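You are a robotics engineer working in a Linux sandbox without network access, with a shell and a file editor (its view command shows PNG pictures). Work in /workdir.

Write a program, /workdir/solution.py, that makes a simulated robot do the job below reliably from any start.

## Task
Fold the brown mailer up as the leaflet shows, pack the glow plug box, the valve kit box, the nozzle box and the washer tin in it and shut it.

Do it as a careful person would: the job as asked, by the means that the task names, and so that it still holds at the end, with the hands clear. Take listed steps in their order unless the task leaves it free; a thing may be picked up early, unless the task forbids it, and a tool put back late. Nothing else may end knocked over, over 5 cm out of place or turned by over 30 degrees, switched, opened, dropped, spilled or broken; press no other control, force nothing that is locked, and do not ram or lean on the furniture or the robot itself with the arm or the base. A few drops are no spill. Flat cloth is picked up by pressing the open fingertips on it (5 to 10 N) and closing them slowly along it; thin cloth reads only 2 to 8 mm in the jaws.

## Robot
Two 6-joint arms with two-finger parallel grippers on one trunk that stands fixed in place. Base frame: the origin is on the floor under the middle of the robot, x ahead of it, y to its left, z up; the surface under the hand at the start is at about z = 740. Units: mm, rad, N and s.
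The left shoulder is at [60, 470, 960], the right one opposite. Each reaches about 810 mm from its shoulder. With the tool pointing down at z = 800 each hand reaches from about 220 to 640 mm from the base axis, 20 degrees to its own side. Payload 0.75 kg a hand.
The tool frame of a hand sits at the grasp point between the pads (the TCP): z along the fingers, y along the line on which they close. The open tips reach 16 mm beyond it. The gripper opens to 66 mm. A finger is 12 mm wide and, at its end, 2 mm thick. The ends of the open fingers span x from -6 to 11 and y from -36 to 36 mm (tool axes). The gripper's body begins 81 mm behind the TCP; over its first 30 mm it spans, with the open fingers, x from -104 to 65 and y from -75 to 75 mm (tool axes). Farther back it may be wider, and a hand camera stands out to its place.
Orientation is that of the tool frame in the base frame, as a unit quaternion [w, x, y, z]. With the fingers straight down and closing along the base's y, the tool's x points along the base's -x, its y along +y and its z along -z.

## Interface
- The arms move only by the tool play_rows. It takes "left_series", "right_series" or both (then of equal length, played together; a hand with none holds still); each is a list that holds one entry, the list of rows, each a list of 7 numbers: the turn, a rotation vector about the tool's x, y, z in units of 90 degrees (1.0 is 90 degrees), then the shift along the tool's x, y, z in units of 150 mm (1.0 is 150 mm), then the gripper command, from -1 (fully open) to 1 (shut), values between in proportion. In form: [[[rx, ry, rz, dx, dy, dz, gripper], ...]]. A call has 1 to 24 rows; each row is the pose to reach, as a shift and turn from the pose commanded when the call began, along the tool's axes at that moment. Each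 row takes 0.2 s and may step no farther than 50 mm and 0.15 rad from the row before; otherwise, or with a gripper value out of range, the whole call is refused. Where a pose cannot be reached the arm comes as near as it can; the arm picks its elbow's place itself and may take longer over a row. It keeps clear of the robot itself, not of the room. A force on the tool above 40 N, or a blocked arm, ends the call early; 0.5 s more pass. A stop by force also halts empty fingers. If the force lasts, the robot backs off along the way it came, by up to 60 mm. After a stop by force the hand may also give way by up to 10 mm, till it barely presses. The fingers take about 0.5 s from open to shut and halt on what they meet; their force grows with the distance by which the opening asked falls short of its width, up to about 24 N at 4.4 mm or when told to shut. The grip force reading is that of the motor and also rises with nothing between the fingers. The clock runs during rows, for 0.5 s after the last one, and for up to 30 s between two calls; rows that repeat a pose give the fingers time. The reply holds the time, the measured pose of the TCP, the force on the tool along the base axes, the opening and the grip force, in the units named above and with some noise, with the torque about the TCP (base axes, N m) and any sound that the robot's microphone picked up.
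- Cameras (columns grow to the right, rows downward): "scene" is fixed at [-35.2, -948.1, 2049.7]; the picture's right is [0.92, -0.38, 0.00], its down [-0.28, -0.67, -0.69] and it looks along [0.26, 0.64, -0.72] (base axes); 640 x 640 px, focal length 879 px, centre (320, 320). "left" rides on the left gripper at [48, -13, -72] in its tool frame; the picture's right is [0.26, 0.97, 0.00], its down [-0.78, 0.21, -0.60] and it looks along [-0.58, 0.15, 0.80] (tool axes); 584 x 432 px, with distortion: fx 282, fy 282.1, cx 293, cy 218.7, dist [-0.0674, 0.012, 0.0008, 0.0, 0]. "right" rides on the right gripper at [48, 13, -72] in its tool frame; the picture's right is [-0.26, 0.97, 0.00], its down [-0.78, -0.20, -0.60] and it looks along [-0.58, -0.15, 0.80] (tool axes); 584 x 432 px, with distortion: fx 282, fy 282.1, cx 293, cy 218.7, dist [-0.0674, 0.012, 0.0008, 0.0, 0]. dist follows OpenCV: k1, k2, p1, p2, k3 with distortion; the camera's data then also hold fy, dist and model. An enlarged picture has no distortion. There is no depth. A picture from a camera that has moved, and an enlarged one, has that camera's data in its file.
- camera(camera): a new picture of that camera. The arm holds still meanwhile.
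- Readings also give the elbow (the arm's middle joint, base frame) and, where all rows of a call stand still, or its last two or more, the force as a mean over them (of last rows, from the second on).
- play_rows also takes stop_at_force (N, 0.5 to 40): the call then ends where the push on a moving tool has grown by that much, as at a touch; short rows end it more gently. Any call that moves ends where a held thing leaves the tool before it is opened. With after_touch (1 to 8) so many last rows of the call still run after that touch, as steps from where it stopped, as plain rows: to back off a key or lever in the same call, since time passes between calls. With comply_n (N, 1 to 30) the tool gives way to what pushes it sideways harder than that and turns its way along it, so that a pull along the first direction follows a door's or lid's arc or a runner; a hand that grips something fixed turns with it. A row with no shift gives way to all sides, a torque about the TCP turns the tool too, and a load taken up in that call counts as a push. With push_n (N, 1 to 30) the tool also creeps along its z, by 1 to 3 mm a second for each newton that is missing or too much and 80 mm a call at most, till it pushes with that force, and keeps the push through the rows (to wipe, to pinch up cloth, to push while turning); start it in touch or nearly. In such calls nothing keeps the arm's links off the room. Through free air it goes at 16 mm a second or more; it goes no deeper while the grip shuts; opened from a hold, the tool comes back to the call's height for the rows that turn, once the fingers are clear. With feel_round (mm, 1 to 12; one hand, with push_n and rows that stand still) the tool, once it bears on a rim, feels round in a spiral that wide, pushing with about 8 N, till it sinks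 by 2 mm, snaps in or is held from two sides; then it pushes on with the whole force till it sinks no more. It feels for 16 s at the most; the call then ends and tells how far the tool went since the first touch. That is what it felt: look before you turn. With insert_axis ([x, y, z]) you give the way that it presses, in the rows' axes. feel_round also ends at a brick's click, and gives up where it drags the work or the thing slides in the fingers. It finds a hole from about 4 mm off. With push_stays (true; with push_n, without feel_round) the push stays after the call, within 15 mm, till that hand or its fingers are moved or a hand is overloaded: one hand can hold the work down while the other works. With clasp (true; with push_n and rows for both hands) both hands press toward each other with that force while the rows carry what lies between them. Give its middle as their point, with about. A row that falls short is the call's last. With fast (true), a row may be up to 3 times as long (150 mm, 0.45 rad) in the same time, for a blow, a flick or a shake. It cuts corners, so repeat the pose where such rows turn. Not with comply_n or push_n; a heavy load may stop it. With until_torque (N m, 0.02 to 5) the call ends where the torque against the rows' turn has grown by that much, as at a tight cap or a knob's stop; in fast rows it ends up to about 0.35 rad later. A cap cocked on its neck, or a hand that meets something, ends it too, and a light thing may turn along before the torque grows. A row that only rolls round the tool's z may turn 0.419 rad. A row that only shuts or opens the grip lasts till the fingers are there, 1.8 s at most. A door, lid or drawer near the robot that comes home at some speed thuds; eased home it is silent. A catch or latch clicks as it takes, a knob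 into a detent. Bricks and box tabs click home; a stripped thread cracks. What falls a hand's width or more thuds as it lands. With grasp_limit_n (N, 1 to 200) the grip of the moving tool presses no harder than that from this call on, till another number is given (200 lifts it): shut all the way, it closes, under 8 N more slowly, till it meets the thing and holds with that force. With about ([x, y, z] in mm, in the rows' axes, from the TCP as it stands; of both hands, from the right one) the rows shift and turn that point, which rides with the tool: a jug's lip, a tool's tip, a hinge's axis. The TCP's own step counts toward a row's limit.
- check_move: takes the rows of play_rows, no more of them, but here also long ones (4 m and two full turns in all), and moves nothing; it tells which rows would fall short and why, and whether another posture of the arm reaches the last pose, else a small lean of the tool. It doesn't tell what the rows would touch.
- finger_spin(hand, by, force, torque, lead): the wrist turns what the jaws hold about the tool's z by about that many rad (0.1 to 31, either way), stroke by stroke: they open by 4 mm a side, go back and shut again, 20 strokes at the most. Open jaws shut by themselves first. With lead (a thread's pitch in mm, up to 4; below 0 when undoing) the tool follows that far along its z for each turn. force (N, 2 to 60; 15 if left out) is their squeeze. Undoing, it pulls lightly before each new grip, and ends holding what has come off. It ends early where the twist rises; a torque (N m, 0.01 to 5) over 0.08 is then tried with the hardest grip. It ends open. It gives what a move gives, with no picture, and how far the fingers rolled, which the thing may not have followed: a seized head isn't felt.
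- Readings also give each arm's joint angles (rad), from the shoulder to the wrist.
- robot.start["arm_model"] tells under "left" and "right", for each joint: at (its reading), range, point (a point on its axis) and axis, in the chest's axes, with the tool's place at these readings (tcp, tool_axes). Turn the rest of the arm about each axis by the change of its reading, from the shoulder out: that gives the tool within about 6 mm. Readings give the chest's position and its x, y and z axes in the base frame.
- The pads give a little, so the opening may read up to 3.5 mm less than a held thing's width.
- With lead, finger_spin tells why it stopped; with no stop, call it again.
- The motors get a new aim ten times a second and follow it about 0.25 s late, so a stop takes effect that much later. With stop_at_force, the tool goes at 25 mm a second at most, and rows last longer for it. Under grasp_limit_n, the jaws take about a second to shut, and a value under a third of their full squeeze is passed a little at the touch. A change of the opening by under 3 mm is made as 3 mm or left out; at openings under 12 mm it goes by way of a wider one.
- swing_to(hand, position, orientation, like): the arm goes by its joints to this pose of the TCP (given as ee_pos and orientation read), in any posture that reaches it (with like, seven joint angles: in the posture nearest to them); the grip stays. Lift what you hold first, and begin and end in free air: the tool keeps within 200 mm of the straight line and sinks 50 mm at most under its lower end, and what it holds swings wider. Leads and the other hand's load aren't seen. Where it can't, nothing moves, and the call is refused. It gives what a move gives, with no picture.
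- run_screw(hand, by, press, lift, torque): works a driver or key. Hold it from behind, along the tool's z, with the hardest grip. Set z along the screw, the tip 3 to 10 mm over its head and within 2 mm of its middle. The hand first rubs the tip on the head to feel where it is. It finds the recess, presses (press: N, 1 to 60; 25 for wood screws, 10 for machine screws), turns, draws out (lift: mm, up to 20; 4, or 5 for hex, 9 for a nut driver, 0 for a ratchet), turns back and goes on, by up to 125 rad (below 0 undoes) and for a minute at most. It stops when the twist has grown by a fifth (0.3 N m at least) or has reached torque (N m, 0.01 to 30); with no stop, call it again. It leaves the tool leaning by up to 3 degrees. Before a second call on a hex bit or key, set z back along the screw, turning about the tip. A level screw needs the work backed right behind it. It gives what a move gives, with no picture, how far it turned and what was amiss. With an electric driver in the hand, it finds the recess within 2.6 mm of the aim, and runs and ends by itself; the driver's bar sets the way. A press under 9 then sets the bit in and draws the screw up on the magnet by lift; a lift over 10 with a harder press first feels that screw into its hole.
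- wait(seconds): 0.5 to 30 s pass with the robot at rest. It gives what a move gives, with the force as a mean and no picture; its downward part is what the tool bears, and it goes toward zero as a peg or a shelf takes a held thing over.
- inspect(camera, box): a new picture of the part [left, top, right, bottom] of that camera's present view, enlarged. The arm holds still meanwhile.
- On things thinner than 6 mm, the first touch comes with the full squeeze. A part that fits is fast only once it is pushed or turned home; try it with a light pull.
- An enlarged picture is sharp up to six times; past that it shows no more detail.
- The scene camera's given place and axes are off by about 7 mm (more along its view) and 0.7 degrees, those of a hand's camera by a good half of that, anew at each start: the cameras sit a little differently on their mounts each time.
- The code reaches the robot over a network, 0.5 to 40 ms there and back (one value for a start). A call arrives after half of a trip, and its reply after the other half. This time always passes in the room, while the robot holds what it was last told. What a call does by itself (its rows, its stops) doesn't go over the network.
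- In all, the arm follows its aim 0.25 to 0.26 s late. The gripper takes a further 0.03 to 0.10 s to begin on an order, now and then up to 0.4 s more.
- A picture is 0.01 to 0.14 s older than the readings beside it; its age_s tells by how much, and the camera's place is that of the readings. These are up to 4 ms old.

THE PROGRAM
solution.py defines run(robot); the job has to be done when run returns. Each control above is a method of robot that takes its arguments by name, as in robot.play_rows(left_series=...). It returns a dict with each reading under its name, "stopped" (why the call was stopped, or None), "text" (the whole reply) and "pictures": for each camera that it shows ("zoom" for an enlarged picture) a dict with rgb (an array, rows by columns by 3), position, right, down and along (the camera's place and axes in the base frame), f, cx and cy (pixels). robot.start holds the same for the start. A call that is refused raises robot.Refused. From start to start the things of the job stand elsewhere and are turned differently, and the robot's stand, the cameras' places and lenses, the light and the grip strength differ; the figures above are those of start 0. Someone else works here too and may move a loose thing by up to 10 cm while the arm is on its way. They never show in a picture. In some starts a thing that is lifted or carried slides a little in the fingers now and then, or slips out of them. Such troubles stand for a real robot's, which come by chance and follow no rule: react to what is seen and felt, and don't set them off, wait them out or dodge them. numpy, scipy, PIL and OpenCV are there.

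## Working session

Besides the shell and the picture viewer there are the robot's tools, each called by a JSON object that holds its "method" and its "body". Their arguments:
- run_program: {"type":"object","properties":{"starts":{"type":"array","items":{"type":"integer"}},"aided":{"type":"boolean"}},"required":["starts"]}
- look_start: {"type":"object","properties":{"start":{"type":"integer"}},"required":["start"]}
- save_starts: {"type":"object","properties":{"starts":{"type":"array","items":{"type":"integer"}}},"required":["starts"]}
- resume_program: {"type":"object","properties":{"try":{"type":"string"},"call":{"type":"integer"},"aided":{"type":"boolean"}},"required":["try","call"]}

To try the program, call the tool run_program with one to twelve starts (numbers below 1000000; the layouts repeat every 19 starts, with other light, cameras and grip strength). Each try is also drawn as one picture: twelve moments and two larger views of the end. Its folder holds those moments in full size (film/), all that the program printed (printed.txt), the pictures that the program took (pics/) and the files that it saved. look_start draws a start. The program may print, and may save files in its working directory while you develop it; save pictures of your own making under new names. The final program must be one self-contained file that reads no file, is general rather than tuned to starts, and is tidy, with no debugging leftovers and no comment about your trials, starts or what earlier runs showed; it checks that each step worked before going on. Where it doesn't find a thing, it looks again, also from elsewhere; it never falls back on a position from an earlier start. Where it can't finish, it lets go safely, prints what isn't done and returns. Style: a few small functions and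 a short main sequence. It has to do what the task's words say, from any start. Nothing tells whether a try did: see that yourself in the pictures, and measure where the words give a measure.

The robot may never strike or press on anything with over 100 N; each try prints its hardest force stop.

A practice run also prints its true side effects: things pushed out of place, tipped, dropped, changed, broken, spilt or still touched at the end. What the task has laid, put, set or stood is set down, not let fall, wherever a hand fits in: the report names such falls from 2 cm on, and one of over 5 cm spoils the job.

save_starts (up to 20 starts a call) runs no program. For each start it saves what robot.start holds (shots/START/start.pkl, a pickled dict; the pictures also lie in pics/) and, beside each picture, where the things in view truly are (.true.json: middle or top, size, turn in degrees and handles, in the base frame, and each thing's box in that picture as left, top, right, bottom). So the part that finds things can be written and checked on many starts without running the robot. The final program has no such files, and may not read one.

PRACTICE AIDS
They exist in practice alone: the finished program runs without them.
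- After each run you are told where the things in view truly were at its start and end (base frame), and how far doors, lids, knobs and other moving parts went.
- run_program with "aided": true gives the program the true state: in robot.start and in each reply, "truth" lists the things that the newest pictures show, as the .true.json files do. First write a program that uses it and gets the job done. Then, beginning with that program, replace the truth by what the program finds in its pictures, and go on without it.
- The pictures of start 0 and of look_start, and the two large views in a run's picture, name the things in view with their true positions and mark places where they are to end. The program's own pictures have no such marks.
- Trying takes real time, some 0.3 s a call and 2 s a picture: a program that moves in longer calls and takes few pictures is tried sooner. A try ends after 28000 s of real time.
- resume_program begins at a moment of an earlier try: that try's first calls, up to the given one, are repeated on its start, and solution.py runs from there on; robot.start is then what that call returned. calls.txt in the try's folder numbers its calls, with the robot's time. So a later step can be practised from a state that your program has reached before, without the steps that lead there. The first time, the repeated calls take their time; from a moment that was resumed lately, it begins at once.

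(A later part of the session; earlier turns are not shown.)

```bash
cd /workdir/runs; awk '/mark s8/{f=1} /mark s10/{f=0} f' 111_start140/log.txt | grep -v "^go\|^@\|^way\|^there" | cut -c1-140; for f in 11[01]_*/log.txt 107_*/log.txt; do awk -v f=$f '/mark s8/{g=1} g&&/^here/{h=$0} g&&/^choose/{c=c " " substr($0,8)} /#/{if(match($0,/ L=-?[0-9]+/)) {l=substr($0,RSTART,RLENGTH); if(g) t=t l}} /mark s9/{print substr(f,10,3), substr(h,6,28), c, "|", t; exit}' $f; done | cut -c1-200
```

```text
== mark s8 492 1142.3
here [388.5 168.  740. ] 172 0.1483065943297044 [0.6 0.5] [Failed('the right hand has no way to get there'), 1]
hold 10 -33.0 [ 2.7  5.5 17.8] [6.  1.7 4.2]
hold 4 -37.0 [ 2.4  5.2 21. ] [6.  1.9 4.2]
choose 0.65 [33, -3, 45, 1]
look 0.61 81 [ 0.3 -1.1 -1.3] -0.6
gripped 1.9
   #500 RLW=39
   #501 RLW=85
   #502 RLW=125
   #504 RLW=67
choose 0.5 [15, 0, -1]
look 0.63 132 [ 1.9  1.1 -0.2] -1.0
   #510 RLW=168 L=1
   #511 RLW=95 L=-1
look 0.77 351 [-0.7 -2.5  0.6] 0.1
gauge wingR 96 0.8 93.9
== mark s9 514 1192.8
   #518 y=166
hover right 0.7
find glow [ 611.9 -117.7  762. ] 102 valv [542.7 -98.8 761. ] 104
hover right 1.2
find glow [ 609.9 -115.8  762. ] 104 wash [ 487.9 -184.5  761. ] 0 nozz [ 425.1 -114.1  762. ] 98 valv [ 541.4 -100.   761. ] 104
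129 [361.9 226.2 740. ] 165 0.37  0.2 [33, -3, 45, 1] 0.36 [15, 0, 1] |  L=-4 L=-1
140 [388.5 168.  740. ] 172 0.14  0.65 [33, -3, 45, 1] 0.5 [15, 0, -1] |  L=1 L=-1
141 [387.8 174.4 740. ] 170 0.03  0.53 [33, -3, 45, 1] 0.5 [15, 0, -1] |  L=-0
142 [385.2 170.1 740. ] 174 0.34  0.44 [33, -3, 45, 1] 0.84 [15, 17, -1] | 
143 [391.6 145.4 740. ] 170 0.14  0.66 [33, -3, 45, 1] 0.5 [15, 0, -1] | 
144 [400.9 119.4 740. ] 171 1.35  1.86 [33, -3, 55, 1] 0.5 [15, 0, -1] |  L=2 L=-0
146 [388.8 156.7 740. ] -177 0.3  0.66 [33, -3, 45, 1] 0.8 [15, 17, 1] |  L=1 L=-1
148 [380.9 233.4 740. ] 180 0.38  0.22 [33, -3, 45, 1] 0.67 [15, 17, 1] |  L=-3 L=-1
150 [375.5 195.5 740. ] 172 0.07  0.52 [33, -3, 45, 1] 0.57 [15, 0, 1] 0.64 [15, 17, 1] | 
156 [389.6 177.  740. ] 170 0.05  0.52 [33, -3, 45, 1] 0.41 [15, 0, 1] | 
110 [359.8 235.3 740. ] 172 0.95  0.25 [33, -3, 45, 1] 0.84 [15, 17, -1] |  L=1 L=-1
112 [374.6 196.8 740. ] 174 0.34  0.5 [33, -3, 45, 1] 0.71 [15, 0, -1] |  L=0 L=-1
113 [388.6 169.  740. ] 173 0.12  0.62 [33, -3, 45, 1] 0.55 [15, 0, -1] |  L=1
114 [382.5 168.8 740. ] 170 0.03  0.39 [33, -3, 45, 1] 0.53 [15, 0, -1] |  L=-3 L=1 L=-1
115 [388.1 113.3 740. ] 175 1.35  2.16 [33, -3, 55, 1] 0.59 [15, 0, -1] |  L=0
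117 [388.2 161.9 740. ] 174 0.30  0.63 [33, -3, 45, 1] 0.73 [15, 0, -1] | 
118 [387.4 173.8 740. ] -179 0.2  0.58 [33, -3, 45, 1] 0.74 [15, 17, 1] | 
119 [369.4 130.5 740. ] -161 1.2  0.79 [34, 0, 0, -1] 0.63 [62, 90, 0] 0.48 [33, -3, 45, -1] 1.66 [30, 33, -1] |  L=1 L=-1
120 [389.1 165.5 740. ] 170 0.16  0.67 [33, -3, 45, 1] 0.5 [15, 0, -1] | 
123 [391.6 168.9 740. ] 174 0.11  0.57 [33, -3, 45, 1] 0.61 [15, 0, -1] | 
125 [394.6 119.2 740. ] 169 1.16  1.66 [33, -3, 55, 1] 0.5 [15, 0, -1] |  L=1 L=-1
```

```bash
cd /workdir; cmp solution.py bak20/solution_118.py && echo same; wc solution.py; cd dev; python3 lint.py /workdir/solution.py; cat main.py
```

```text
same
 1792 12671 89374 solution.py
unused globals {'run', 'dots'}
unused in press_lid {'name'}
unused in wait {'seconds'}
attrs never read set() methods set()
['Refused', 'camera', 'play_rows', 'start', 'swing_to', 'wait']


TRIES = 4
# Each stage: its name, its action with arguments, and where the mailer had best lie for it (see places).
STAGES = (("find the mailer", (get_ready,), None),
          ("lift an ear", (lift_ear,), None),
          ("lift the front wall", (lift_front,), ((10,), 410, -185)),
          ("fold up the front wall", (raise_front,), ((10,), 410, -185)),
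          ("lift the back wall", (lift_back,), ((12,), 400, -185)),
          ("fold up the back wall", (raise_back,), ((12,), 400, -185)),
          ("fold the left side", (fold_side, "L"), ((-18,), 425, -185)),
          ("fold the left wing", (wing, "L"), ((-8,), 400, -185)),
          ("fold the right side", (fold_side, "R"), ((172,), 390, 82)),
          ("fold the right wing", (wing, "R"), ((172,), 385, 82)),
          ("find the things", (find_things,), None),
          ("pack the things", (pack,), ((15, 195), 380, 0)),
          ("check the wings", (survey, "wingL", "wingR"), None),
          ("refold the left wing", (wing, "L", 83), ((-8,), 385, -82)),
          ("refold the right wing", (wing, "R", 83), ((172,), 385, 82)),
          ("shut the lid", (shut,), ((15, 200), 400, 0)))


def attempt(job, task, stage, wish):
    """Does a stage where it is easy to do. After a mishap it looks at the mailer anew and goes on from what it sees."""
    for k in range(TRIES):
        try:
            if k and job.bench:
                stand_back(job)
                survey(job, *loose(job))
            if wish and arrange(job, stage, wish):
                arrange(job, stage, wish)
            stage[0](job, *stage[1:])
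            return True
        except (Failed, job.robot.Refused) as why:
            print(f"Could not {task} (attempt {k + 1} of {TRIES}): {why}"); log('FAILED', why)
    return False


def finish(job, first=0, last=99):
    for k, stage in list(enumerate(STAGES))[first:last]:
        job.robot.limit = job.robot.clock + LIMITS[k]
        if not attempt(job, *stage):
            print("Not done:", ", ".join(task for task, *_ in STAGES[k:]))
            break
        mark(job, 's%d' % k)
    if job.bench:
        attempt(job, "take the hands clear", (stand_back,), None)
```

```bash
cd /workdir; grep -n "dots\|def wait\|def press_lid" solution.py; grep -n -i "open(\|pickle\|truth\|imwrite\|\.save(\|log(\|mark(\|debug\|trial\|earlier run\|start [0-9]" solution.py; grep -n "print(" solution.py; sed -n 1,330p solution.py
```

```text
204:    def wait(self, seconds):
543:    def wait(self, seconds):
702:def dots(outline, step=8):
710:DOTS = [dots(panel[3]) for panel in PANELS.values()]
1601:def press_lid(job, name):
328:        self.red = np.clip(np.log(self.rgb[..., 0] / self.rgb[..., 1]), -0.2, 0.25)
647:            (r, g, b), free = np.log(sample(view.rgb, uv) / card + 1e-3).transpose(2, 0, 1), sample(view.free, uv) > 0.99
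881:        doubt = np.log(np.diag(np.linalg.inv(J @ J.T / 16 + np.eye(len(J)))) + 0.015)
1620:def footprint(mailer):
1628:    P, f = footprint(mailer), np.linspace(0, 1, 3 + int(abs(angle) / 20))
1684:    (x, y, _), outline = p.T, footprint(mailer)
1710:    outline, best = footprint(mailer), (hardship(mailer) - 0.5, None)
1781:            print(f"Could not {task} (attempt {k + 1} of {TRIES}): {why}")
1789:            print("Not done:", ", ".join(task for task, *_ in STAGES[k:]))
"""Folds the flat mailer, packs four things into it and shuts it.

A model of the blank, with an angle for each crease, is fitted to the hand cameras' pictures: first to learn the arms' errors, later to
check each fold. The left hand folds while the right one holds. Each stage is rehearsed in thought, and the mailer is slid to a better
place if the hands could not do it where it lies. The sequence is STAGES, at the end. Units: mm, N and, unless noted, degrees.
The mailer's axes: x from the front wall toward the lid, y to its left side ("L"), z up.
"""

import re
from contextlib import suppress
from copy import copy
from itertools import count, product

import cv2
import numpy as np
from scipy import ndimage
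from scipy.optimize import least_squares
from scipy.spatial.distance import cdist
from scipy.spatial.transform import Rotation, Slerp

TABLE, BOARD = 740.0, 752.0  # heights of the table and of the board that the things lie on
TIP = np.array([3.0, 0.0, 15.5])  # from the TCP to the point between the fingertips
UP = np.array([0.0, 0.0, 1.0])
REST = np.array([300.0, 440.0, 1020.0])
FINGER = np.array([[x, y, z] for z, xs, ys in ((0, (-6, 6), (0, 2.5)), (-70, (-28, 28), (0, 26))) for x in xs for y in ys], float)
DOWN = np.diag([-1.0, 1.0, -1.0])
GIVE = np.array([10.0, 3.35, 3.0, 15.0, 12.0, 70.0]) * 1e-3  # how far each joint yields, rad per N m


class Failed(Exception):
    """A step that could not be done."""


def vec(*a):
    return np.array(a, float)


def turn(v):
    return Rotation.from_rotvec(v).as_matrix()


def rotvec(R):
    return Rotation.from_matrix(R).as_rotvec()


def Rz(deg):
    c, s = np.cos(np.radians(deg)), np.sin(np.radians(deg))
    return np.array([[c, -s, 0], [s, c, 0], [0, 0, 1]])


def Rx(deg):
    return Rz(deg)[[2, 0, 1]][:, [2, 0, 1]]


def Ry(deg):
    return Rz(deg)[[1, 2, 0]][:, [1, 2, 0]]


def cross(a, b):
    return a[..., [1, 2, 0]] * b[..., [2, 0, 1]] - a[..., [2, 0, 1]] * b[..., [1, 2, 0]]


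class Arm:
    """One arm. Poses are those of the point between the fingertips, corrected by the joints' zero errors."""

    def __init__(self, name, start):
        model, six = start["arm_model"][name], [0, 1, 3, 4, 5, 6]
        chest = vec(*start["chest position"])
        self.name, self.side = name, 1 if name == "left" else -1
        self.q0, self.limits = np.array(model["at"])[six], np.array(model["range"])[six]
        self.points, axes = np.array(model["point"])[six] + chest, np.array(model["axis"], float)[six]
        self.axes = axes / np.linalg.norm(axes, axis=1)[:, None]
        self.R0 = Rotation.from_matrix(np.array(model["tool_axes"]).T).as_matrix()
        self.p0 = np.array(model["tcp"]) + chest + self.R0 @ TIP
        self.zero, self.offset, self.taken_from = np.zeros(6), np.zeros(3), ()
        tip, _, _, (_, shoulder, elbow, _, wrist, _) = self.chain(np.zeros(6))
        upper = elbow - shoulder
        self.wrist, self.links = tip - wrist, (np.linalg.norm(upper), np.linalg.norm(wrist - elbow), np.arctan2(upper[0], upper[2]))
        self.read(start)
        self.resync()
        view = View(start["pictures"][name])
        self.mount = self.lens = (self.R0.T @ (view.p - self.p0), self.R0.T @ view.R)

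    def read(self, reply):
        R = Rotation.from_quat(np.roll(reply[self.name + "_orientation"], -1)).as_matrix()
        self.tcp, self.opening = (vec(*reply[self.name + "_ee_pos"]), R), reply[self.name + "_opening"]
        self.force = vec(*reply.get(self.name + "_mean force", reply[self.name + "_wrist_force"]))
        self.raw = self.solve(self.tcp[0] + R @ TIP + self.offset, R, np.delete(reply[self.name + "_joint angles"], 2))[0]

    def resync(self):
        self.aim, self.load, self.gap, self.lean = self.q, np.zeros(3), self.opening, np.zeros(6)
        self.cmd = self.order(self.aim, self.load)

    @property
    def q(self):
        return self.raw + self.zero

    @property
    def pose(self):
        return self.chain(self.q)[:2]

    def chain(self, q):
        """Tip position, tool axes, joint axes and joint points."""
        R, t, axes, points = np.eye(3), np.zeros(3), [], []
        for E, axis, point in zip(turn(self.axes * (q - self.q0)[:, None]), self.axes, self.points):
            axes.append(R @ axis)
            points.append(R @ point + t)
            t, R = t + R @ (point - E @ point), R @ E
        return R @ self.p0 + t + self.offset, R @ self.R0, np.array(axes), np.array(points) + self.offset

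    def eye(self, q):
        """Place and axes of the hand's camera."""
        p, R = self.chain(q)[:2]
        return p + R @ self.lens[0], R @ self.lens[1]

    def solve(self, p, R, q=None):
        """Joint angles for a pose or for many, with the wrist bent as in q, and the least room (rad) that they leave."""
        (x, y, z), (upper, fore, crook) = (p - R @ self.wrist - self.points[1] - self.offset).T, self.links
        bend, s = (x * x + y * y + z * z - upper ** 2 - fore ** 2) / (2 * upper * fore), 1 if q is None or q[4] >= 0 else -1
        bearing, elbow = np.arctan2(y, x), np.arccos(np.clip(bend, -1, 1))
        rise = np.arctan2(np.hypot(x, y), z) - np.arctan2(fore * np.sin(elbow), upper + fore * np.cos(elbow))
        M = (turn(np.multiply.outer(-rise - elbow, (0, 1, 0))) @ turn(np.multiply.outer(-bearing, UP)) @ R).T
        q = vec(-self.side * bearing, rise - crook, elbow + crook, -self.side * np.arctan2(s * M[2, 1], s * M[2, 0]),
                s * np.arccos(np.clip(M[2, 2], -1, 1)), -self.side * np.arctan2(s * M[1, 2], -s * M[0, 2])).T
        low, high = self.limits.T + self.zero
        return q, np.minimum(np.minimum(q - low, high - q).min(-1), elbow - 0.2 + np.minimum(0, 1 - bend))

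    def order(self, q, load):
        """The TCP pose to command so that the sagging, sticking joints end at q and press with load."""
        p, R, axes, points = self.chain(q)
        weight = lambda at, kg: -9.81e-3 * kg * cross(axes, at - points)[:, 2]
        torque = (weight((points[1] + points[2]) / 2, 0.8) * vec(0, 1, 0, 0, 0, 0)
                  + weight((points[2] + points[4]) / 2, 0.75) * vec(0, 1, 1, 0, 0, 0)
                  + weight(p - R @ vec(13, 0, 130), 0.9) - cross(axes, p - points) @ load / 1000)
        sag = GIVE * torque + vec(0, -0.0037, 0, 0, -0.001, 0)
        friction = vec(4.6, 3 + 1.25 * abs(torque[1]), 7.6, 2, 2, 5) * 1e-3
        p, R = self.chain(q - self.zero - sag + friction * self.lean)[:2]
        return p - R @ TIP - self.offset, R


class Rig:
    """Both arms and the calls that move them."""

    def __init__(self, robot):
        self.robot, self.heard = robot, ""
        self.left, self.right = self.arms = [Arm(name, robot.start) for name in ("left", "right")]

    def other(self, arm):
        return self.right if arm is self.left else self.left

    def take(self, reply):
        for arm in self.arms:
            arm.read(reply)
        self.heard += reply["text"]
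        return reply

    def trace(self, arm, ways, step, q=None):
        """Joint angles, opening and load for each row along waypoints (position, axes, opening, load)."""
        q = arm.aim if q is None else q
        (p, R), gap, load, rows = arm.chain(q)[:2], arm.gap, arm.load, []
        for way in ways:
            p1, R1, gap1, load1 = [b if a is None else a for a, b in zip((*way, *[None] * 4), (p, R, gap, load))]
            d = rotvec(R.T @ R1)
            n = int(max(1, np.ceil(np.linalg.norm(p1 - p) / step), np.ceil(np.linalg.norm(d) / min(0.11, step / 90)),
                        np.ceil(np.linalg.norm(load1 - load) / 8)))
            for f in np.arange(1, n + 1) / n:
                before, (q, room) = q, arm.solve(p + (p1 - p) * f, R @ turn(d * f), q)
                if room < 0.03 or np.abs(q - before).max() > 0.8:
                    raise Failed(f"the {arm.name} hand cannot reach {np.round(p1)}")
                rows.append((q, gap + (gap1 - gap) * f, load + (load1 - load) * f))
            p, R, gap, load = p1, R1, gap1, load1
        return rows

    def play(self, arm, rows, **options):
        """Runs rows of joint angles, opening and load. A stop resets the commanded pose of both hands, which is then set anew."""
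        other = self.other(arm)
        while rows:
            (p0, R0), out, orders = arm.cmd, [], []
            for q, arm.gap, arm.load in rows[:24]:
                arm.lean, arm.aim = np.clip(arm.lean + (q - arm.aim) / 0.002, -1, 1), q
                p, R = arm.cmd = arm.order(q, arm.load)
                orders.append((q, arm.gap, arm.load, arm.cmd))
                out.append(np.r_[rotvec(R0.T @ R) / (np.pi / 2), R0.T @ (p - p0) / 150, np.clip(1 - arm.gap / 33, -1, 1)].tolist())
            reply = self.take(self.robot.play_rows(**{arm.name + "_series": [out]}, **options))
            let_slip = re.search(r"row (\d+).*left the tool", reply["stopped"] or "")
            if let_slip:
                press = [(other.aim, other.gap, other.load * share) for share in (0.3, 0.6, 0.8, 0.8, 0.8) if other.load.any()]
                self.swing(other, other.aim)
                self.play(other, press)
                self.swing(arm, rows[int(let_slip[1]) - 1][0])
            elif reply["stopped"]:
                self.swing(other, other.aim)
                arm.resync()
                raise Failed(f"the {arm.name} hand was {reply['stopped']}")
            elif short := re.search(r"out of reach.*?row (\d+)", reply["text"]):
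                arm.aim, arm.gap, arm.load, arm.cmd = orders[int(short[1]) - 1]
                raise Failed(f"the {arm.name} hand fell short")
            rows = rows[int(let_slip[1]) - 1 if let_slip else 24:]

    def move(self, arm, *ways, step=30, rest=0, **options):
        rows = self.trace(arm, ways, step)
        self.play(arm, rows + rows[-1:] * rest, **options)

    def wait(self, seconds):
        self.take(self.robot.wait(seconds=seconds))

    def swing(self, arm, q):
        """Goes straight to joint angles. Unlike rows, this sets the commanded pose outright."""
        arm.lean, arm.aim, arm.load = np.sign(q - arm.q), q, np.zeros(3)
        p, R = arm.cmd = arm.order(q, arm.load)
        self.take(self.robot.swing_to(hand=arm.name, position=p.tolist(), like=np.insert(q, 2, 0).tolist(),
                                      orientation=np.roll(Rotation.from_matrix(R).as_quat(), 1).tolist()))


# ---- The mailer and its outline in pictures ----

def panels():
    """The blank's panels: parent, a point on the crease, the way from the crease to the far edge, and the outline."""
    def both(half):
        return half + [(x, -y) for x, y in half[::-1]]

    found = {"base": (None, (0, 0), (1, 0), both([(-54, 93), (54, 93)])),
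             "front": ("base", (-54, 0), (-1, 0), both([(-112, 11), (-112, 91), (-54, 91)])),
             "back": ("base", (54, 0), (1, 0), both([(54, 91), (112, 91)])),
             "lid": ("back", (112, 0), (1, 0), both([(112, 83), (217, 83)])),
             "flap": ("lid", (217, 0), (1, 0), both([(217, 78), (250, 78), (263, 73), (268.5, 60)]))}
    ear = [(57, 90), (57, 141.5), (94, 141.5), (108, 116), (109.5, 90)]
    for s, side in ((1, "L"), (-1, "R")):
        for name, parent, x, y, outline in (
                ("front ear", "front", -83, 90, [(-x, y) for x, y in ear]), ("back ear", "back", 83, 90, ear),
                ("wing", "lid", 175, 82, [(113, 82), (121, 101), (132, 113), (145, 124), (158, 132), (193, 132), (209.5, 82)]),
                ("outer", "base", 0, 93, [(-55.5, 93), (-55.5, 151), (55.5, 151), (55.5, 93)]),
                ("top", "outer" + side, 0, 151, [(-55.5, 151), (-52, 158), (52, 158), (55.5, 151)]),
                ("inner", "top" + side, 0, 158, [(-51.5, 158), (-49, 216.5), (49, 216.5), (51.5, 158)])):
            found[name + side] = (parent, (x, s * y), (0, s), [(x, s * y) for x, y in outline])
    return {name: (parent, vec(*at, 1.5), vec(*way, 0), cv2.convexHull(np.array(outline, "f4"))[:, 0].astype(float))
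            for name, (parent, at, way, outline) in found.items()}


def rims(step=4):
    """Points along every panel's outline, with the outward direction and the panel's number."""
    rows = []
    for k, (_, _, _, outline) in enumerate(PANELS.values()):
        for a, b in zip(outline, np.roll(outline, -1, 0)):
            length = np.linalg.norm(b - a)
            t, n = (b - a) / length, max(1, int((length - 3) / step))
            rows += [(*(a + t * (1.5 + f * (length - 3))), 1.5, t[1], -t[0], 0, k) for f in (np.arange(n) + 0.5) / n]
    rows = np.array(rows)
    x, y = np.abs(rows[:, :2]).T
    rows = rows[~((rows[:, 0] < -111) & (y < 13) | (y > 216) & (x > 15) & (x < 41))]
    return rows[:, :3], rows[:, 3:6], rows[:, 6].astype(int)


PANELS = panels()
NAMES = list(PANELS)
RIM, RIM_OUT, RIM_PANEL = rims()


def width(name):
    """How far a panel reaches from its crease."""
    _, at, way, outline = PANELS[name]
    return ((outline - at[:2]) @ way[:2]).max()


class Mailer:
    """The place and axes of the mailer's base and the angle of each crease."""

    def __init__(self, p, R, angles=None):
        self.p, self.R, self.angles = p, R, dict(angles or dict.fromkeys(NAMES, 0.0))

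    @property
    def bearing(self):
        return np.degrees(np.arctan2(self.R[1, 0], self.R[0, 0]))

    def at(self, x, y, z=0.0):
        return self.p + self.R @ vec(x, y, z)

    def levelled(self):
        return Mailer(vec(*self.p[:2], TABLE), Rz(self.bearing), self.angles)

    def bent(self, changes):
        """The mailer with other angles at some creases, and shifted or turned by the changes dx, dy and turn."""
        angles = {**self.angles, **changes}
        return Mailer(self.p + vec(angles.pop("dx", 0), angles.pop("dy", 0), 0), Rz(angles.pop("turn", 0)) @ self.R, angles)

    def frames(self):
        """For each panel the turn and shift that take it from the flat blank into the room."""
        found = {"base": (self.R, self.at(0, 0))}
        folds = turn([cross(way, UP) * np.radians(self.angles[name]) for name, (_, _, way, _) in PANELS.items()])
        for E, (name, (parent, crease, _, _)) in zip(folds[1:], list(PANELS.items())[1:]):
            R, t = found[parent]
            found[name] = (R @ E, t + R @ (crease - E @ crease))
        return np.array([f[0] for f in found.values()]), np.array([f[1] for f in found.values()])

    def frame(self, name):
        """A panel's point on its crease and its axes: away from the crease, along it, and out of the inner face."""
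        _, at, way, _ = PANELS[name]
        R, t = (a[NAMES.index(name)] for a in self.frames())
        return R @ at + t, R @ np.c_[way, cross(UP, way), UP]

    def rim(self, eye):
        """The outline points on the faces turned to the eye, their outward directions and the faces' normals."""
        R, t = (a[RIM_PANEL] for a in self.frames())
        P, normal = np.einsum("nij,nj->ni", R, RIM) + t, R[:, :, 2]
        normal = normal * np.sign(((eye - P) * normal).sum(1))[:, None]
        return P + 1.5 * normal, np.einsum("nij,nj->ni", R, RIM_OUT), normal

    def meets(self, eye, P):
        """How far along the lines of sight through P the first panel lies (1 is at P)."""
        first = np.full(len(P), np.inf)
        for R, t, (_, _, _, outline) in zip(*self.frames(), PANELS.values()):
            e, d = (eye - t) @ R, (P - eye) @ R
            f = (1.5 + 1.5 * np.sign(e[2]) - e[2]) / (d[:, 2] + 1e-9)
            hit, side = (e + f[:, None] * d)[:, None, :2] - outline, np.roll(outline, -1, 0) - outline
            inside = (side[:, 0] * hit[..., 1] - side[:, 1] * hit[..., 0] > 0).all(1) & (f > 0)
            first = np.where(inside, np.minimum(first, f), first)
        return first


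class View:
    """A picture and the place it was taken from."""

    def __init__(self, picture, pose=None):
        self.picture = picture
        axes = Rotation.from_matrix(np.c_[picture["right"], picture["down"], picture["along"]]).as_matrix()
        self.p, self.R = pose or (vec(*picture["position"]), axes)
        self.rgb = cv2.GaussianBlur(picture["rgb"].astype("f4"), (0, 0), 0.7) + 8
        self.red = np.clip(np.log(self.rgb[..., 0] / self.rgb[..., 1]), -0.2, 0.25)
        glare = np.clip((self.rgb[..., 0] - 245) / 12, 0, 1) * np.clip((255 - self.rgb[..., 2]) / 25, 0, 1)
        self.red = np.where(glare > 0, np.maximum(self.red, 0.2 * glare), self.red).astype("f4")
```

```bash
cd /workdir; sed -n '1500,1792p' solution.py
```

```text
    def pose(row, pitch, lag, flip, out=0):
        (crease, bent), flat = state(row).frame(name), state((row[0], 0)).frame(name)[1]
        tip = bent @ vec(*spot[:2], -1.5)
        x, _, z = tip @ flat + vec(spot[2], 0, 1.5)
        tilt = max(np.radians(row[3] + lag), np.arctan2(z, x))
        axes, gap = flat @ Ry(-np.degrees(tilt)) @ Rx(pitch), min(66, (z / np.sin(tilt) if tilt > 0.3 else np.hypot(x, z)) + row[2])
        return crease + tip - axes @ vec(gap / 2, 0, out + abs(pitch) / 12), axes @ Rz(90 * flip), gap, -row[4] * UP

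    def build(*option):
        return [pose(course[0], *option, 50)] + [pose(row, *option) for row in course], [job.mailer, *map(state, course)]

    options = [(abs(pitch) / 50 + lag / 50, pitch, lag, flip) for pitch, lag in slants for flip in (1, -1)]
    option, like = choose(job, job.arm, build, options, ["lid", name, *touched])
    arrive(job, job.arm, like)
    job.move(job.arm, pose(course[0], *option), step=15, grasp_limit_n=grip)
    return lambda *rows: job.move(job.arm, *[pose(row, *option) for row in between(rows)], step=8)


def fold_wing(job, name):
    s, lid = 1 if name[-1] == "L" else -1, job.mailer.angles["lid"]
    if job.mailer.angles[name] < 55:
        grips = [(abs(slant - 45) / 30, 33, 3 * s, -slant * s) for slant in range(15, 76, 10)]
        twist(job, name, grips, {name: (job.mailer.angles[name], 126, 66)}, ["lid"])
    squeeze = (job.mailer.angles[name] - 6, 8), (95, 4), (130, 0), *[(168, 0)] * 4, (130, 3), (96, 12)
    course = [(lid, angle, slack, 55, 0) for angle, slack in squeeze]
    follow = pinch(job, name, (32, 6 * s, 32), course, product(range(-60, 61, 15), (0, 17, 33)), 200)
    follow(*course)
    withdraw(job, job.arm, 70)
    return 96


def bend_flap(job, name):
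    grips = [(abs(slant) / 40 + abs(v) / 60, 30, v, slant) for slant in range(-30, 31, 15) for v in (0, -20, 20)]
    flap, lid = job.mailer.angles[name], job.mailer.angles["lid"]
    twist(job, name, grips, {name: (flap, flap + 16, 71, 38), "lid": (lid, lid + 9, 9, 1)}, ["lid"], 15)
    return 38


def wing(job, side, least=88):
    if job.mailer.angles["wing" + side] < least:
        hold(job, "R" if side == "L" else "L")
        until(job, "wing" + side, 90, fold_wing)


def steady(job):
    """The right hand holds the box by the nearer side wall; where it cannot, the work counts as hard."""
    grip = "R" if job.mailer.R[1, 1] > 0 else "L", "wingL", "wingR"
    if rehearse(job, job.mailer, hold, *grip) < 4:
        hold(job, *grip)
    else:
        job.costs.append(4)


def pinch_flap(job, *rest):
    """Pinches the ridge between lid and flap, and goes on through more rows. A leaning lid would shove the box, so it is held then."""
    lid, flap = job.mailer.angles["lid"], job.mailer.angles["flap"]
    if lid > 12:
        steady(job)
    bent = 0.85 * lid + 11
    course = [(lid - 2, flap - 8, 10, 70, 0), (bent - 4, flap + 8, 8, 70, 0), (bent - 2, max(flap + 12, 65), 6, 70, 0),
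              (bent, max(flap + 16, 100), 3, 68, 3), (bent + 2, 135, -2, 68, 5)]
    follow = pinch(job, "flap", (33, 0, 34), [*course, *rest], product(range(-30, 31, 10), [0]), 8, ["front"])
    follow(*course)
    unhold(job)
    follow(course[-1], *rest)


def fold_flap(job, name):
    until(job, name, 33, bend_flap)
    lid = job.mailer.angles["lid"]
    pinch_flap(job, (lid + 8, 105, 3, 68, 0), (lid + 2, 75, 12, 70, 0))
    withdraw(job, job.arm, 70)
    return 80


def tuck(job):
    """The pinched flap is steered in behind the front wall; then the rear finger presses the lid home."""
    pinch_flap(job, (45, 135, -3, 68, 5), (58, 135, -3, 64, 5), (70, 125, -3, 55, 5),
               (75, 75, 0, 0, 3), (82, 40, 0, 0, 3), (90, 0, 0, 0, 3), *[(91, -6, 0, -5, 14)] * 3)
    let_go(job, job.arm)
    job.mailer.angles.update(flap=90, lid=88)


def check_lid(job):
    """An open box has much the outline of a shut one, so the table must also show wherever a lid that is ajar would stand."""
    ajar, eyes = list(range(0, 61, 6)) * job.real, []
    with suppress(Failed):
        survey(job, "lid")
        while ajar and job.mailer.angles["lid"] >= 64 and len(eyes) < 4:
            if eyes:
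                vantage(job, job.arm, ["lid"], eyes)
            view = job.picture(job.arm)
            bare = cv2.erode((view.red < 0.03) * view.free, np.ones((9, 9)))
            ajar = [lid for lid in ajar if sample(bare, view.project(cloud(job.mailer.bent({"lid": lid}), ["lid"]))).sum() < 8]
            eyes.append(view.p)
    if ajar:
        job.mailer.angles.update(flap=75, lid=np.median(ajar) if job.mailer.angles["lid"] >= 64 else job.mailer.angles["lid"])
        raise Failed("the flap did not go in behind the front wall")


def press_lid(job, name):
    bear(job, job.arm, (-36, 0, 60), 20, 15, UPRIGHT, NAMES)
    let_go(job, job.arm)
    return 90


def shut(job):
    unhold(job)
    park(job, job.right)
    if job.mailer.angles["lid"] < 64:
        survey(job, "flap", "lid")
        until(job, "flap", 55, fold_flap)
        tuck(job)
    check_lid(job)
    until(job, "lid", 87, press_lid)


# ---- Moving the mailer to where the hands can work ----

def footprint(mailer):
    """Points on the outline of the mailer's low parts, in its own axes."""
    P = Mailer(np.zeros(3), np.eye(3), mailer.angles).rim(1e5 * UP)[0][::2]
    return P[P[:, 2] < 45]


def passage(mailer, target, angle):
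    """The course that turns the mailer by an angle about the middle of its footprint while it takes it to a place."""
    P, f = footprint(mailer), np.linspace(0, 1, 3 + int(abs(angle) / 20))
    middle = (P.min(0) + P.max(0)) / 2 @ mailer.R.T
    swung = np.array([middle - Rz(a) @ middle for a in f * angle])
    dx, dy, _ = (swung + np.outer(f, target.p - mailer.p - swung[-1])).T
    return {"dx": dx, "dy": dy, "turn": f * angle}


def handles(mailer):
    """The raised panels by which the mailer can be moved."""
    names = ("front", "flap") if mailer.angles["front"] > 60 else ("back earL", "front")
    return [name for name in names if mailer.angles[name] > 23]


def tow(job, course, name):
    """Slides the mailer along a course by a raised panel."""
    angle, (u, spots) = job.mailer.angles[name], (34, (0, -30, 30)) if name == "front" else (26, (5,))
    grips = [(abs(slant) / 40 + abs(v) / 80, u, v, slant) for slant in (0, -15, 15, -30, 30) for v in spots]
    if name == "flap":
        grips = [(1, 30, 0.66 * slant, slant) for slant in range(-90, 91, 15)]
    course = {key: (0, *values, values[-1]) for key, values in course.items()}
    twist(job, name, grips, {**course, name: [max(angle, 56)] * len(course["turn"])})
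    job.mailer.angles[name] = angle
    survey(job, *[name] * bool(angle < 70), *["lid"] * (name == "flap"))


def drag(job, course):
    """Slides the flat blank straight to the end of a course by a press on it."""
    way = vec(course["dx"][-1], course["dy"][-1], 0)
    bear(job, job.arm, (40, 0, 3), 66, 13, UPRIGHT)
    job.move(job.arm, (job.arm.chain(job.arm.aim)[0] + way,), step=10, rest=1)
    job.mailer.p = job.mailer.p + way
    let_go(job, job.arm)
    survey(job)


def shift(job, course):
    names = handles(job.mailer)
    if len(names) > 1:
        names.sort(key=lambda name: rehearse(job, job.mailer, tow, course, name))
    tow(job, course, names[0]) if names else drag(job, course)


def rehearse(job, mailer, action, *arguments):
    """How hard the hardest move of an action would be with the mailer in some place."""
    rehearsal = Rehearsal(job, mailer)
    try:
        action(rehearsal, *arguments)
        return max(rehearsal.costs)
    except Failed:
        return np.inf


def places(job, facings, ahead, held):
    """Free places for the mailer, best first: near one of the facings, about that far ahead, with the held spot (its y) in reach."""
    mailer, bench, found = job.mailer.levelled(), job.bench, []
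    p = np.array(list(product(range(324, 517, 12), range(-24, 397, 6), [TABLE])))
    (x, y, _), outline = p.T, footprint(mailer)
    for bearing in mailer.bearing + np.arange(0, 360, 5 if handles(mailer) else 360):
        P = placed(outline, p, Rz(bearing))
        clear = np.minimum(bench.aside(P), bench.support(P) + 0.25 * np.linalg.norm(outline, axis=1)).min(1)
        askew = np.min([abs((bearing - facing + 180) % 360 - 180) for facing in facings], 0)
        stretch = np.linalg.norm((p + held * Rz(bearing)[:, 1] - job.right.points[1])[:, :2], axis=1)
        elbow_room = bench.aside(p - 265 * np.sign(held) * Rz(bearing)[:, 1] + 45 * UP)
        cost = (askew / 12 + ((x - ahead) / 45) ** 2 + ((y - 180) / 110) ** 2 + (stretch - 640).clip(0) ** 2 / 900 * bool(held)
                + (30 - clear).clip(0) ** 2 / 250 + (20 - elbow_room).clip(0) / 15)
        found += [(c, *at, bearing) for c, at in zip(cost[clear > 0], p[clear > 0])]
    found = np.array(found).reshape(-1, 5)
    while len(found):
        best = found[found[:, 0].argmin()]
        yield Mailer(best[1:4], Rz(best[4]), mailer.angles)
        found = found[np.linalg.norm((found - best)[:, 1:] * (1, 1, 1, 4), axis=1) > 36]


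def arrange(job, stage, wish):
    """Moves the mailer, if need be, to where a rehearsal shows that the hands can do a stage with ease. Tells whether it did."""
    def clear(course):
        return min(job.bench.aside(placed(outline, m.p, m.R)).min() for m in map(mailer.bent, steps(course, 8)))

    def hardship(m):
        return rehearse(job, m, *stage) + max(0, 372 - m.p[0]) / 20

    mailer = job.mailer.levelled()
    outline, best = footprint(mailer), (hardship(mailer) - 0.5, None)
    if best[0] < 1.9:
        return False
    stand_back(job)
    for k, target in zip(range(60), places(job, *wish)):
        if best[0] < 1.5 + k / 4:
            break
        angle = round(target.bearing - mailer.bearing + 180) % 360 - 180
        for course in [passage(mailer, target, a) for a in (angle, angle - np.copysign(360, angle)) if abs(a) < 250]:
            cost = max(min(0, clear({"turn": (0, 0)})) - clear(course), 0) / 4
            if cost < 4 and (cost := max(cost, rehearse(job, mailer, shift, course))) < best[0]:
                best = min(best, (max(cost, hardship(target)), course), key=lambda b: b[0])
                if cost < 1.5:
                    break
    if np.isinf(best[0]):
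        raise Failed("there is no place where the hands can do it")
    if best[1]:
        shift(job, best[1])
        job.mailer = job.mailer.levelled()
    return bool(best[1])


def stand_back(job):
    """Lets go of whatever the hands hold or press, and parks them."""
    job.held = None
    for arm in job.arms:
        with suppress(Failed):
            if arm.taken_from:
                put_back(job, arm)
            elif arm.load.any() and arm.gap > 19:
                let_go(job, arm)
            elif off_fingers(*arm.pose, arm.opening, job.mailer.rim(1e5 * UP)[0]) < 25:
                job.move(arm, (None, None, min(arm.opening + 24, 66)), rest=2)
                withdraw(job, arm, 90)
        park(job, arm)


# ---- The job ----

TRIES = 4
# Each stage: its name, its action with arguments, and where the mailer had best lie for it (see places).
STAGES = (("find the mailer", (get_ready,), None),
          ("lift an ear", (lift_ear,), None),
          ("lift the front wall", (lift_front,), ((10,), 410, -185)),
          ("fold up the front wall", (raise_front,), ((10,), 410, -185)),
          ("lift the back wall", (lift_back,), ((12,), 400, -185)),
          ("fold up the back wall", (raise_back,), ((12,), 400, -185)),
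          ("fold the left side", (fold_side, "L"), ((-18,), 425, -185)),
          ("fold the left wing", (wing, "L"), ((-8,), 400, -185)),
          ("fold the right side", (fold_side, "R"), ((172,), 390, 82)),
          ("fold the right wing", (wing, "R"), ((172,), 385, 82)),
          ("find the things", (find_things,), None),
          ("pack the things", (pack,), ((15, 195), 380, 0)),
          ("check the wings", (survey, "wingL", "wingR"), None),
          ("refold the left wing", (wing, "L", 83), ((-8,), 385, -82)),
          ("refold the right wing", (wing, "R", 83), ((172,), 385, 82)),
          ("shut the lid", (shut,), ((15, 200), 400, 0)))


def attempt(job, task, stage, wish):
    """Does a stage where it is easy to do. After a mishap it looks at the mailer anew and goes on from what it sees."""
    for k in range(TRIES):
        try:
            if k and job.bench:
                stand_back(job)
                survey(job, *loose(job))
            if wish and arrange(job, stage, wish):
                arrange(job, stage, wish)
            stage[0](job, *stage[1:])
            return True
        except (Failed, job.robot.Refused) as why:
            print(f"Could not {task} (attempt {k + 1} of {TRIES}): {why}")
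    return False


def run(robot):
    job = Job(robot)
    for k, stage in enumerate(STAGES):
        if not attempt(job, *stage):
            print("Not done:", ", ".join(task for task, *_ in STAGES[k:]))
            break
    if job.bench:
        attempt(job, "take the hands clear", (stand_back,), None)
```

```bash
cd /workdir; for f in $(find . -name printed.txt -printf '%T@ %p\n' | sort -n | tail -12 | cut -d' ' -f2 | sort); do d=$(dirname $f); echo "== $d: $(ls $d | tr '\n' ' ')"; cat $f; echo "calls: $(wc -l < $d/calls.txt); stop/slip mentions: $(grep -c -i 'left the tool\|stopped\|thud' $d/calls.txt)"; done
```

```text
== ./runs/118_start157: calls.txt film film.png pics printed.txt solution.py 
calls: 769; stop/slip mentions: 0
== ./runs/118_start158: calls.txt film film.png pics printed.txt solution.py 
calls: 745; stop/slip mentions: 0
== ./runs/118_start159: calls.txt film film.png pics printed.txt solution.py 
Could not pack the things (attempt 1 of 4): there is no place where the hands can do it
Could not pack the things (attempt 2 of 4): there is no place where the hands can do it
Could not pack the things (attempt 3 of 4): there is no place where the hands can do it
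Could not pack the things (attempt 4 of 4): there is no place where the hands can do it
Not done: pack the things, check the wings, refold the left wing, refold the right wing, shut the lid
calls: 516; stop/slip mentions: 0
== ./runs/118_start160: calls.txt film film.png pics printed.txt solution.py 
calls: 653; stop/slip mentions: 0
== ./runs/118_start161: calls.txt film film.png pics printed.txt solution.py 
calls: 661; stop/slip mentions: 0
== ./runs/118_start162: calls.txt film film.png pics printed.txt solution.py 
calls: 666; stop/slip mentions: 0
== ./runs/118_start163: calls.txt film film.png pics printed.txt solution.py 
calls: 683; stop/slip mentions: 0
== ./runs/118_start164: calls.txt film film.png pics printed.txt solution.py 
calls: 729; stop/slip mentions: 0
== ./runs/118_start165: calls.txt film film.png pics printed.txt solution.py 
calls: 664; stop/slip mentions: 0
== ./runs/118_start166: calls.txt film film.png pics printed.txt solution.py 
calls: 641; stop/slip mentions: 0
== ./runs/118_start167: calls.txt film film.png pics printed.txt solution.py 
Could not pack the things (attempt 1 of 4): the mailer does not seem to be where it was
calls: 701; stop/slip mentions: 0
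== ./runs/118_start168: calls.txt film film.png pics printed.txt solution.py 
calls: 647; stop/slip mentions: 0
```

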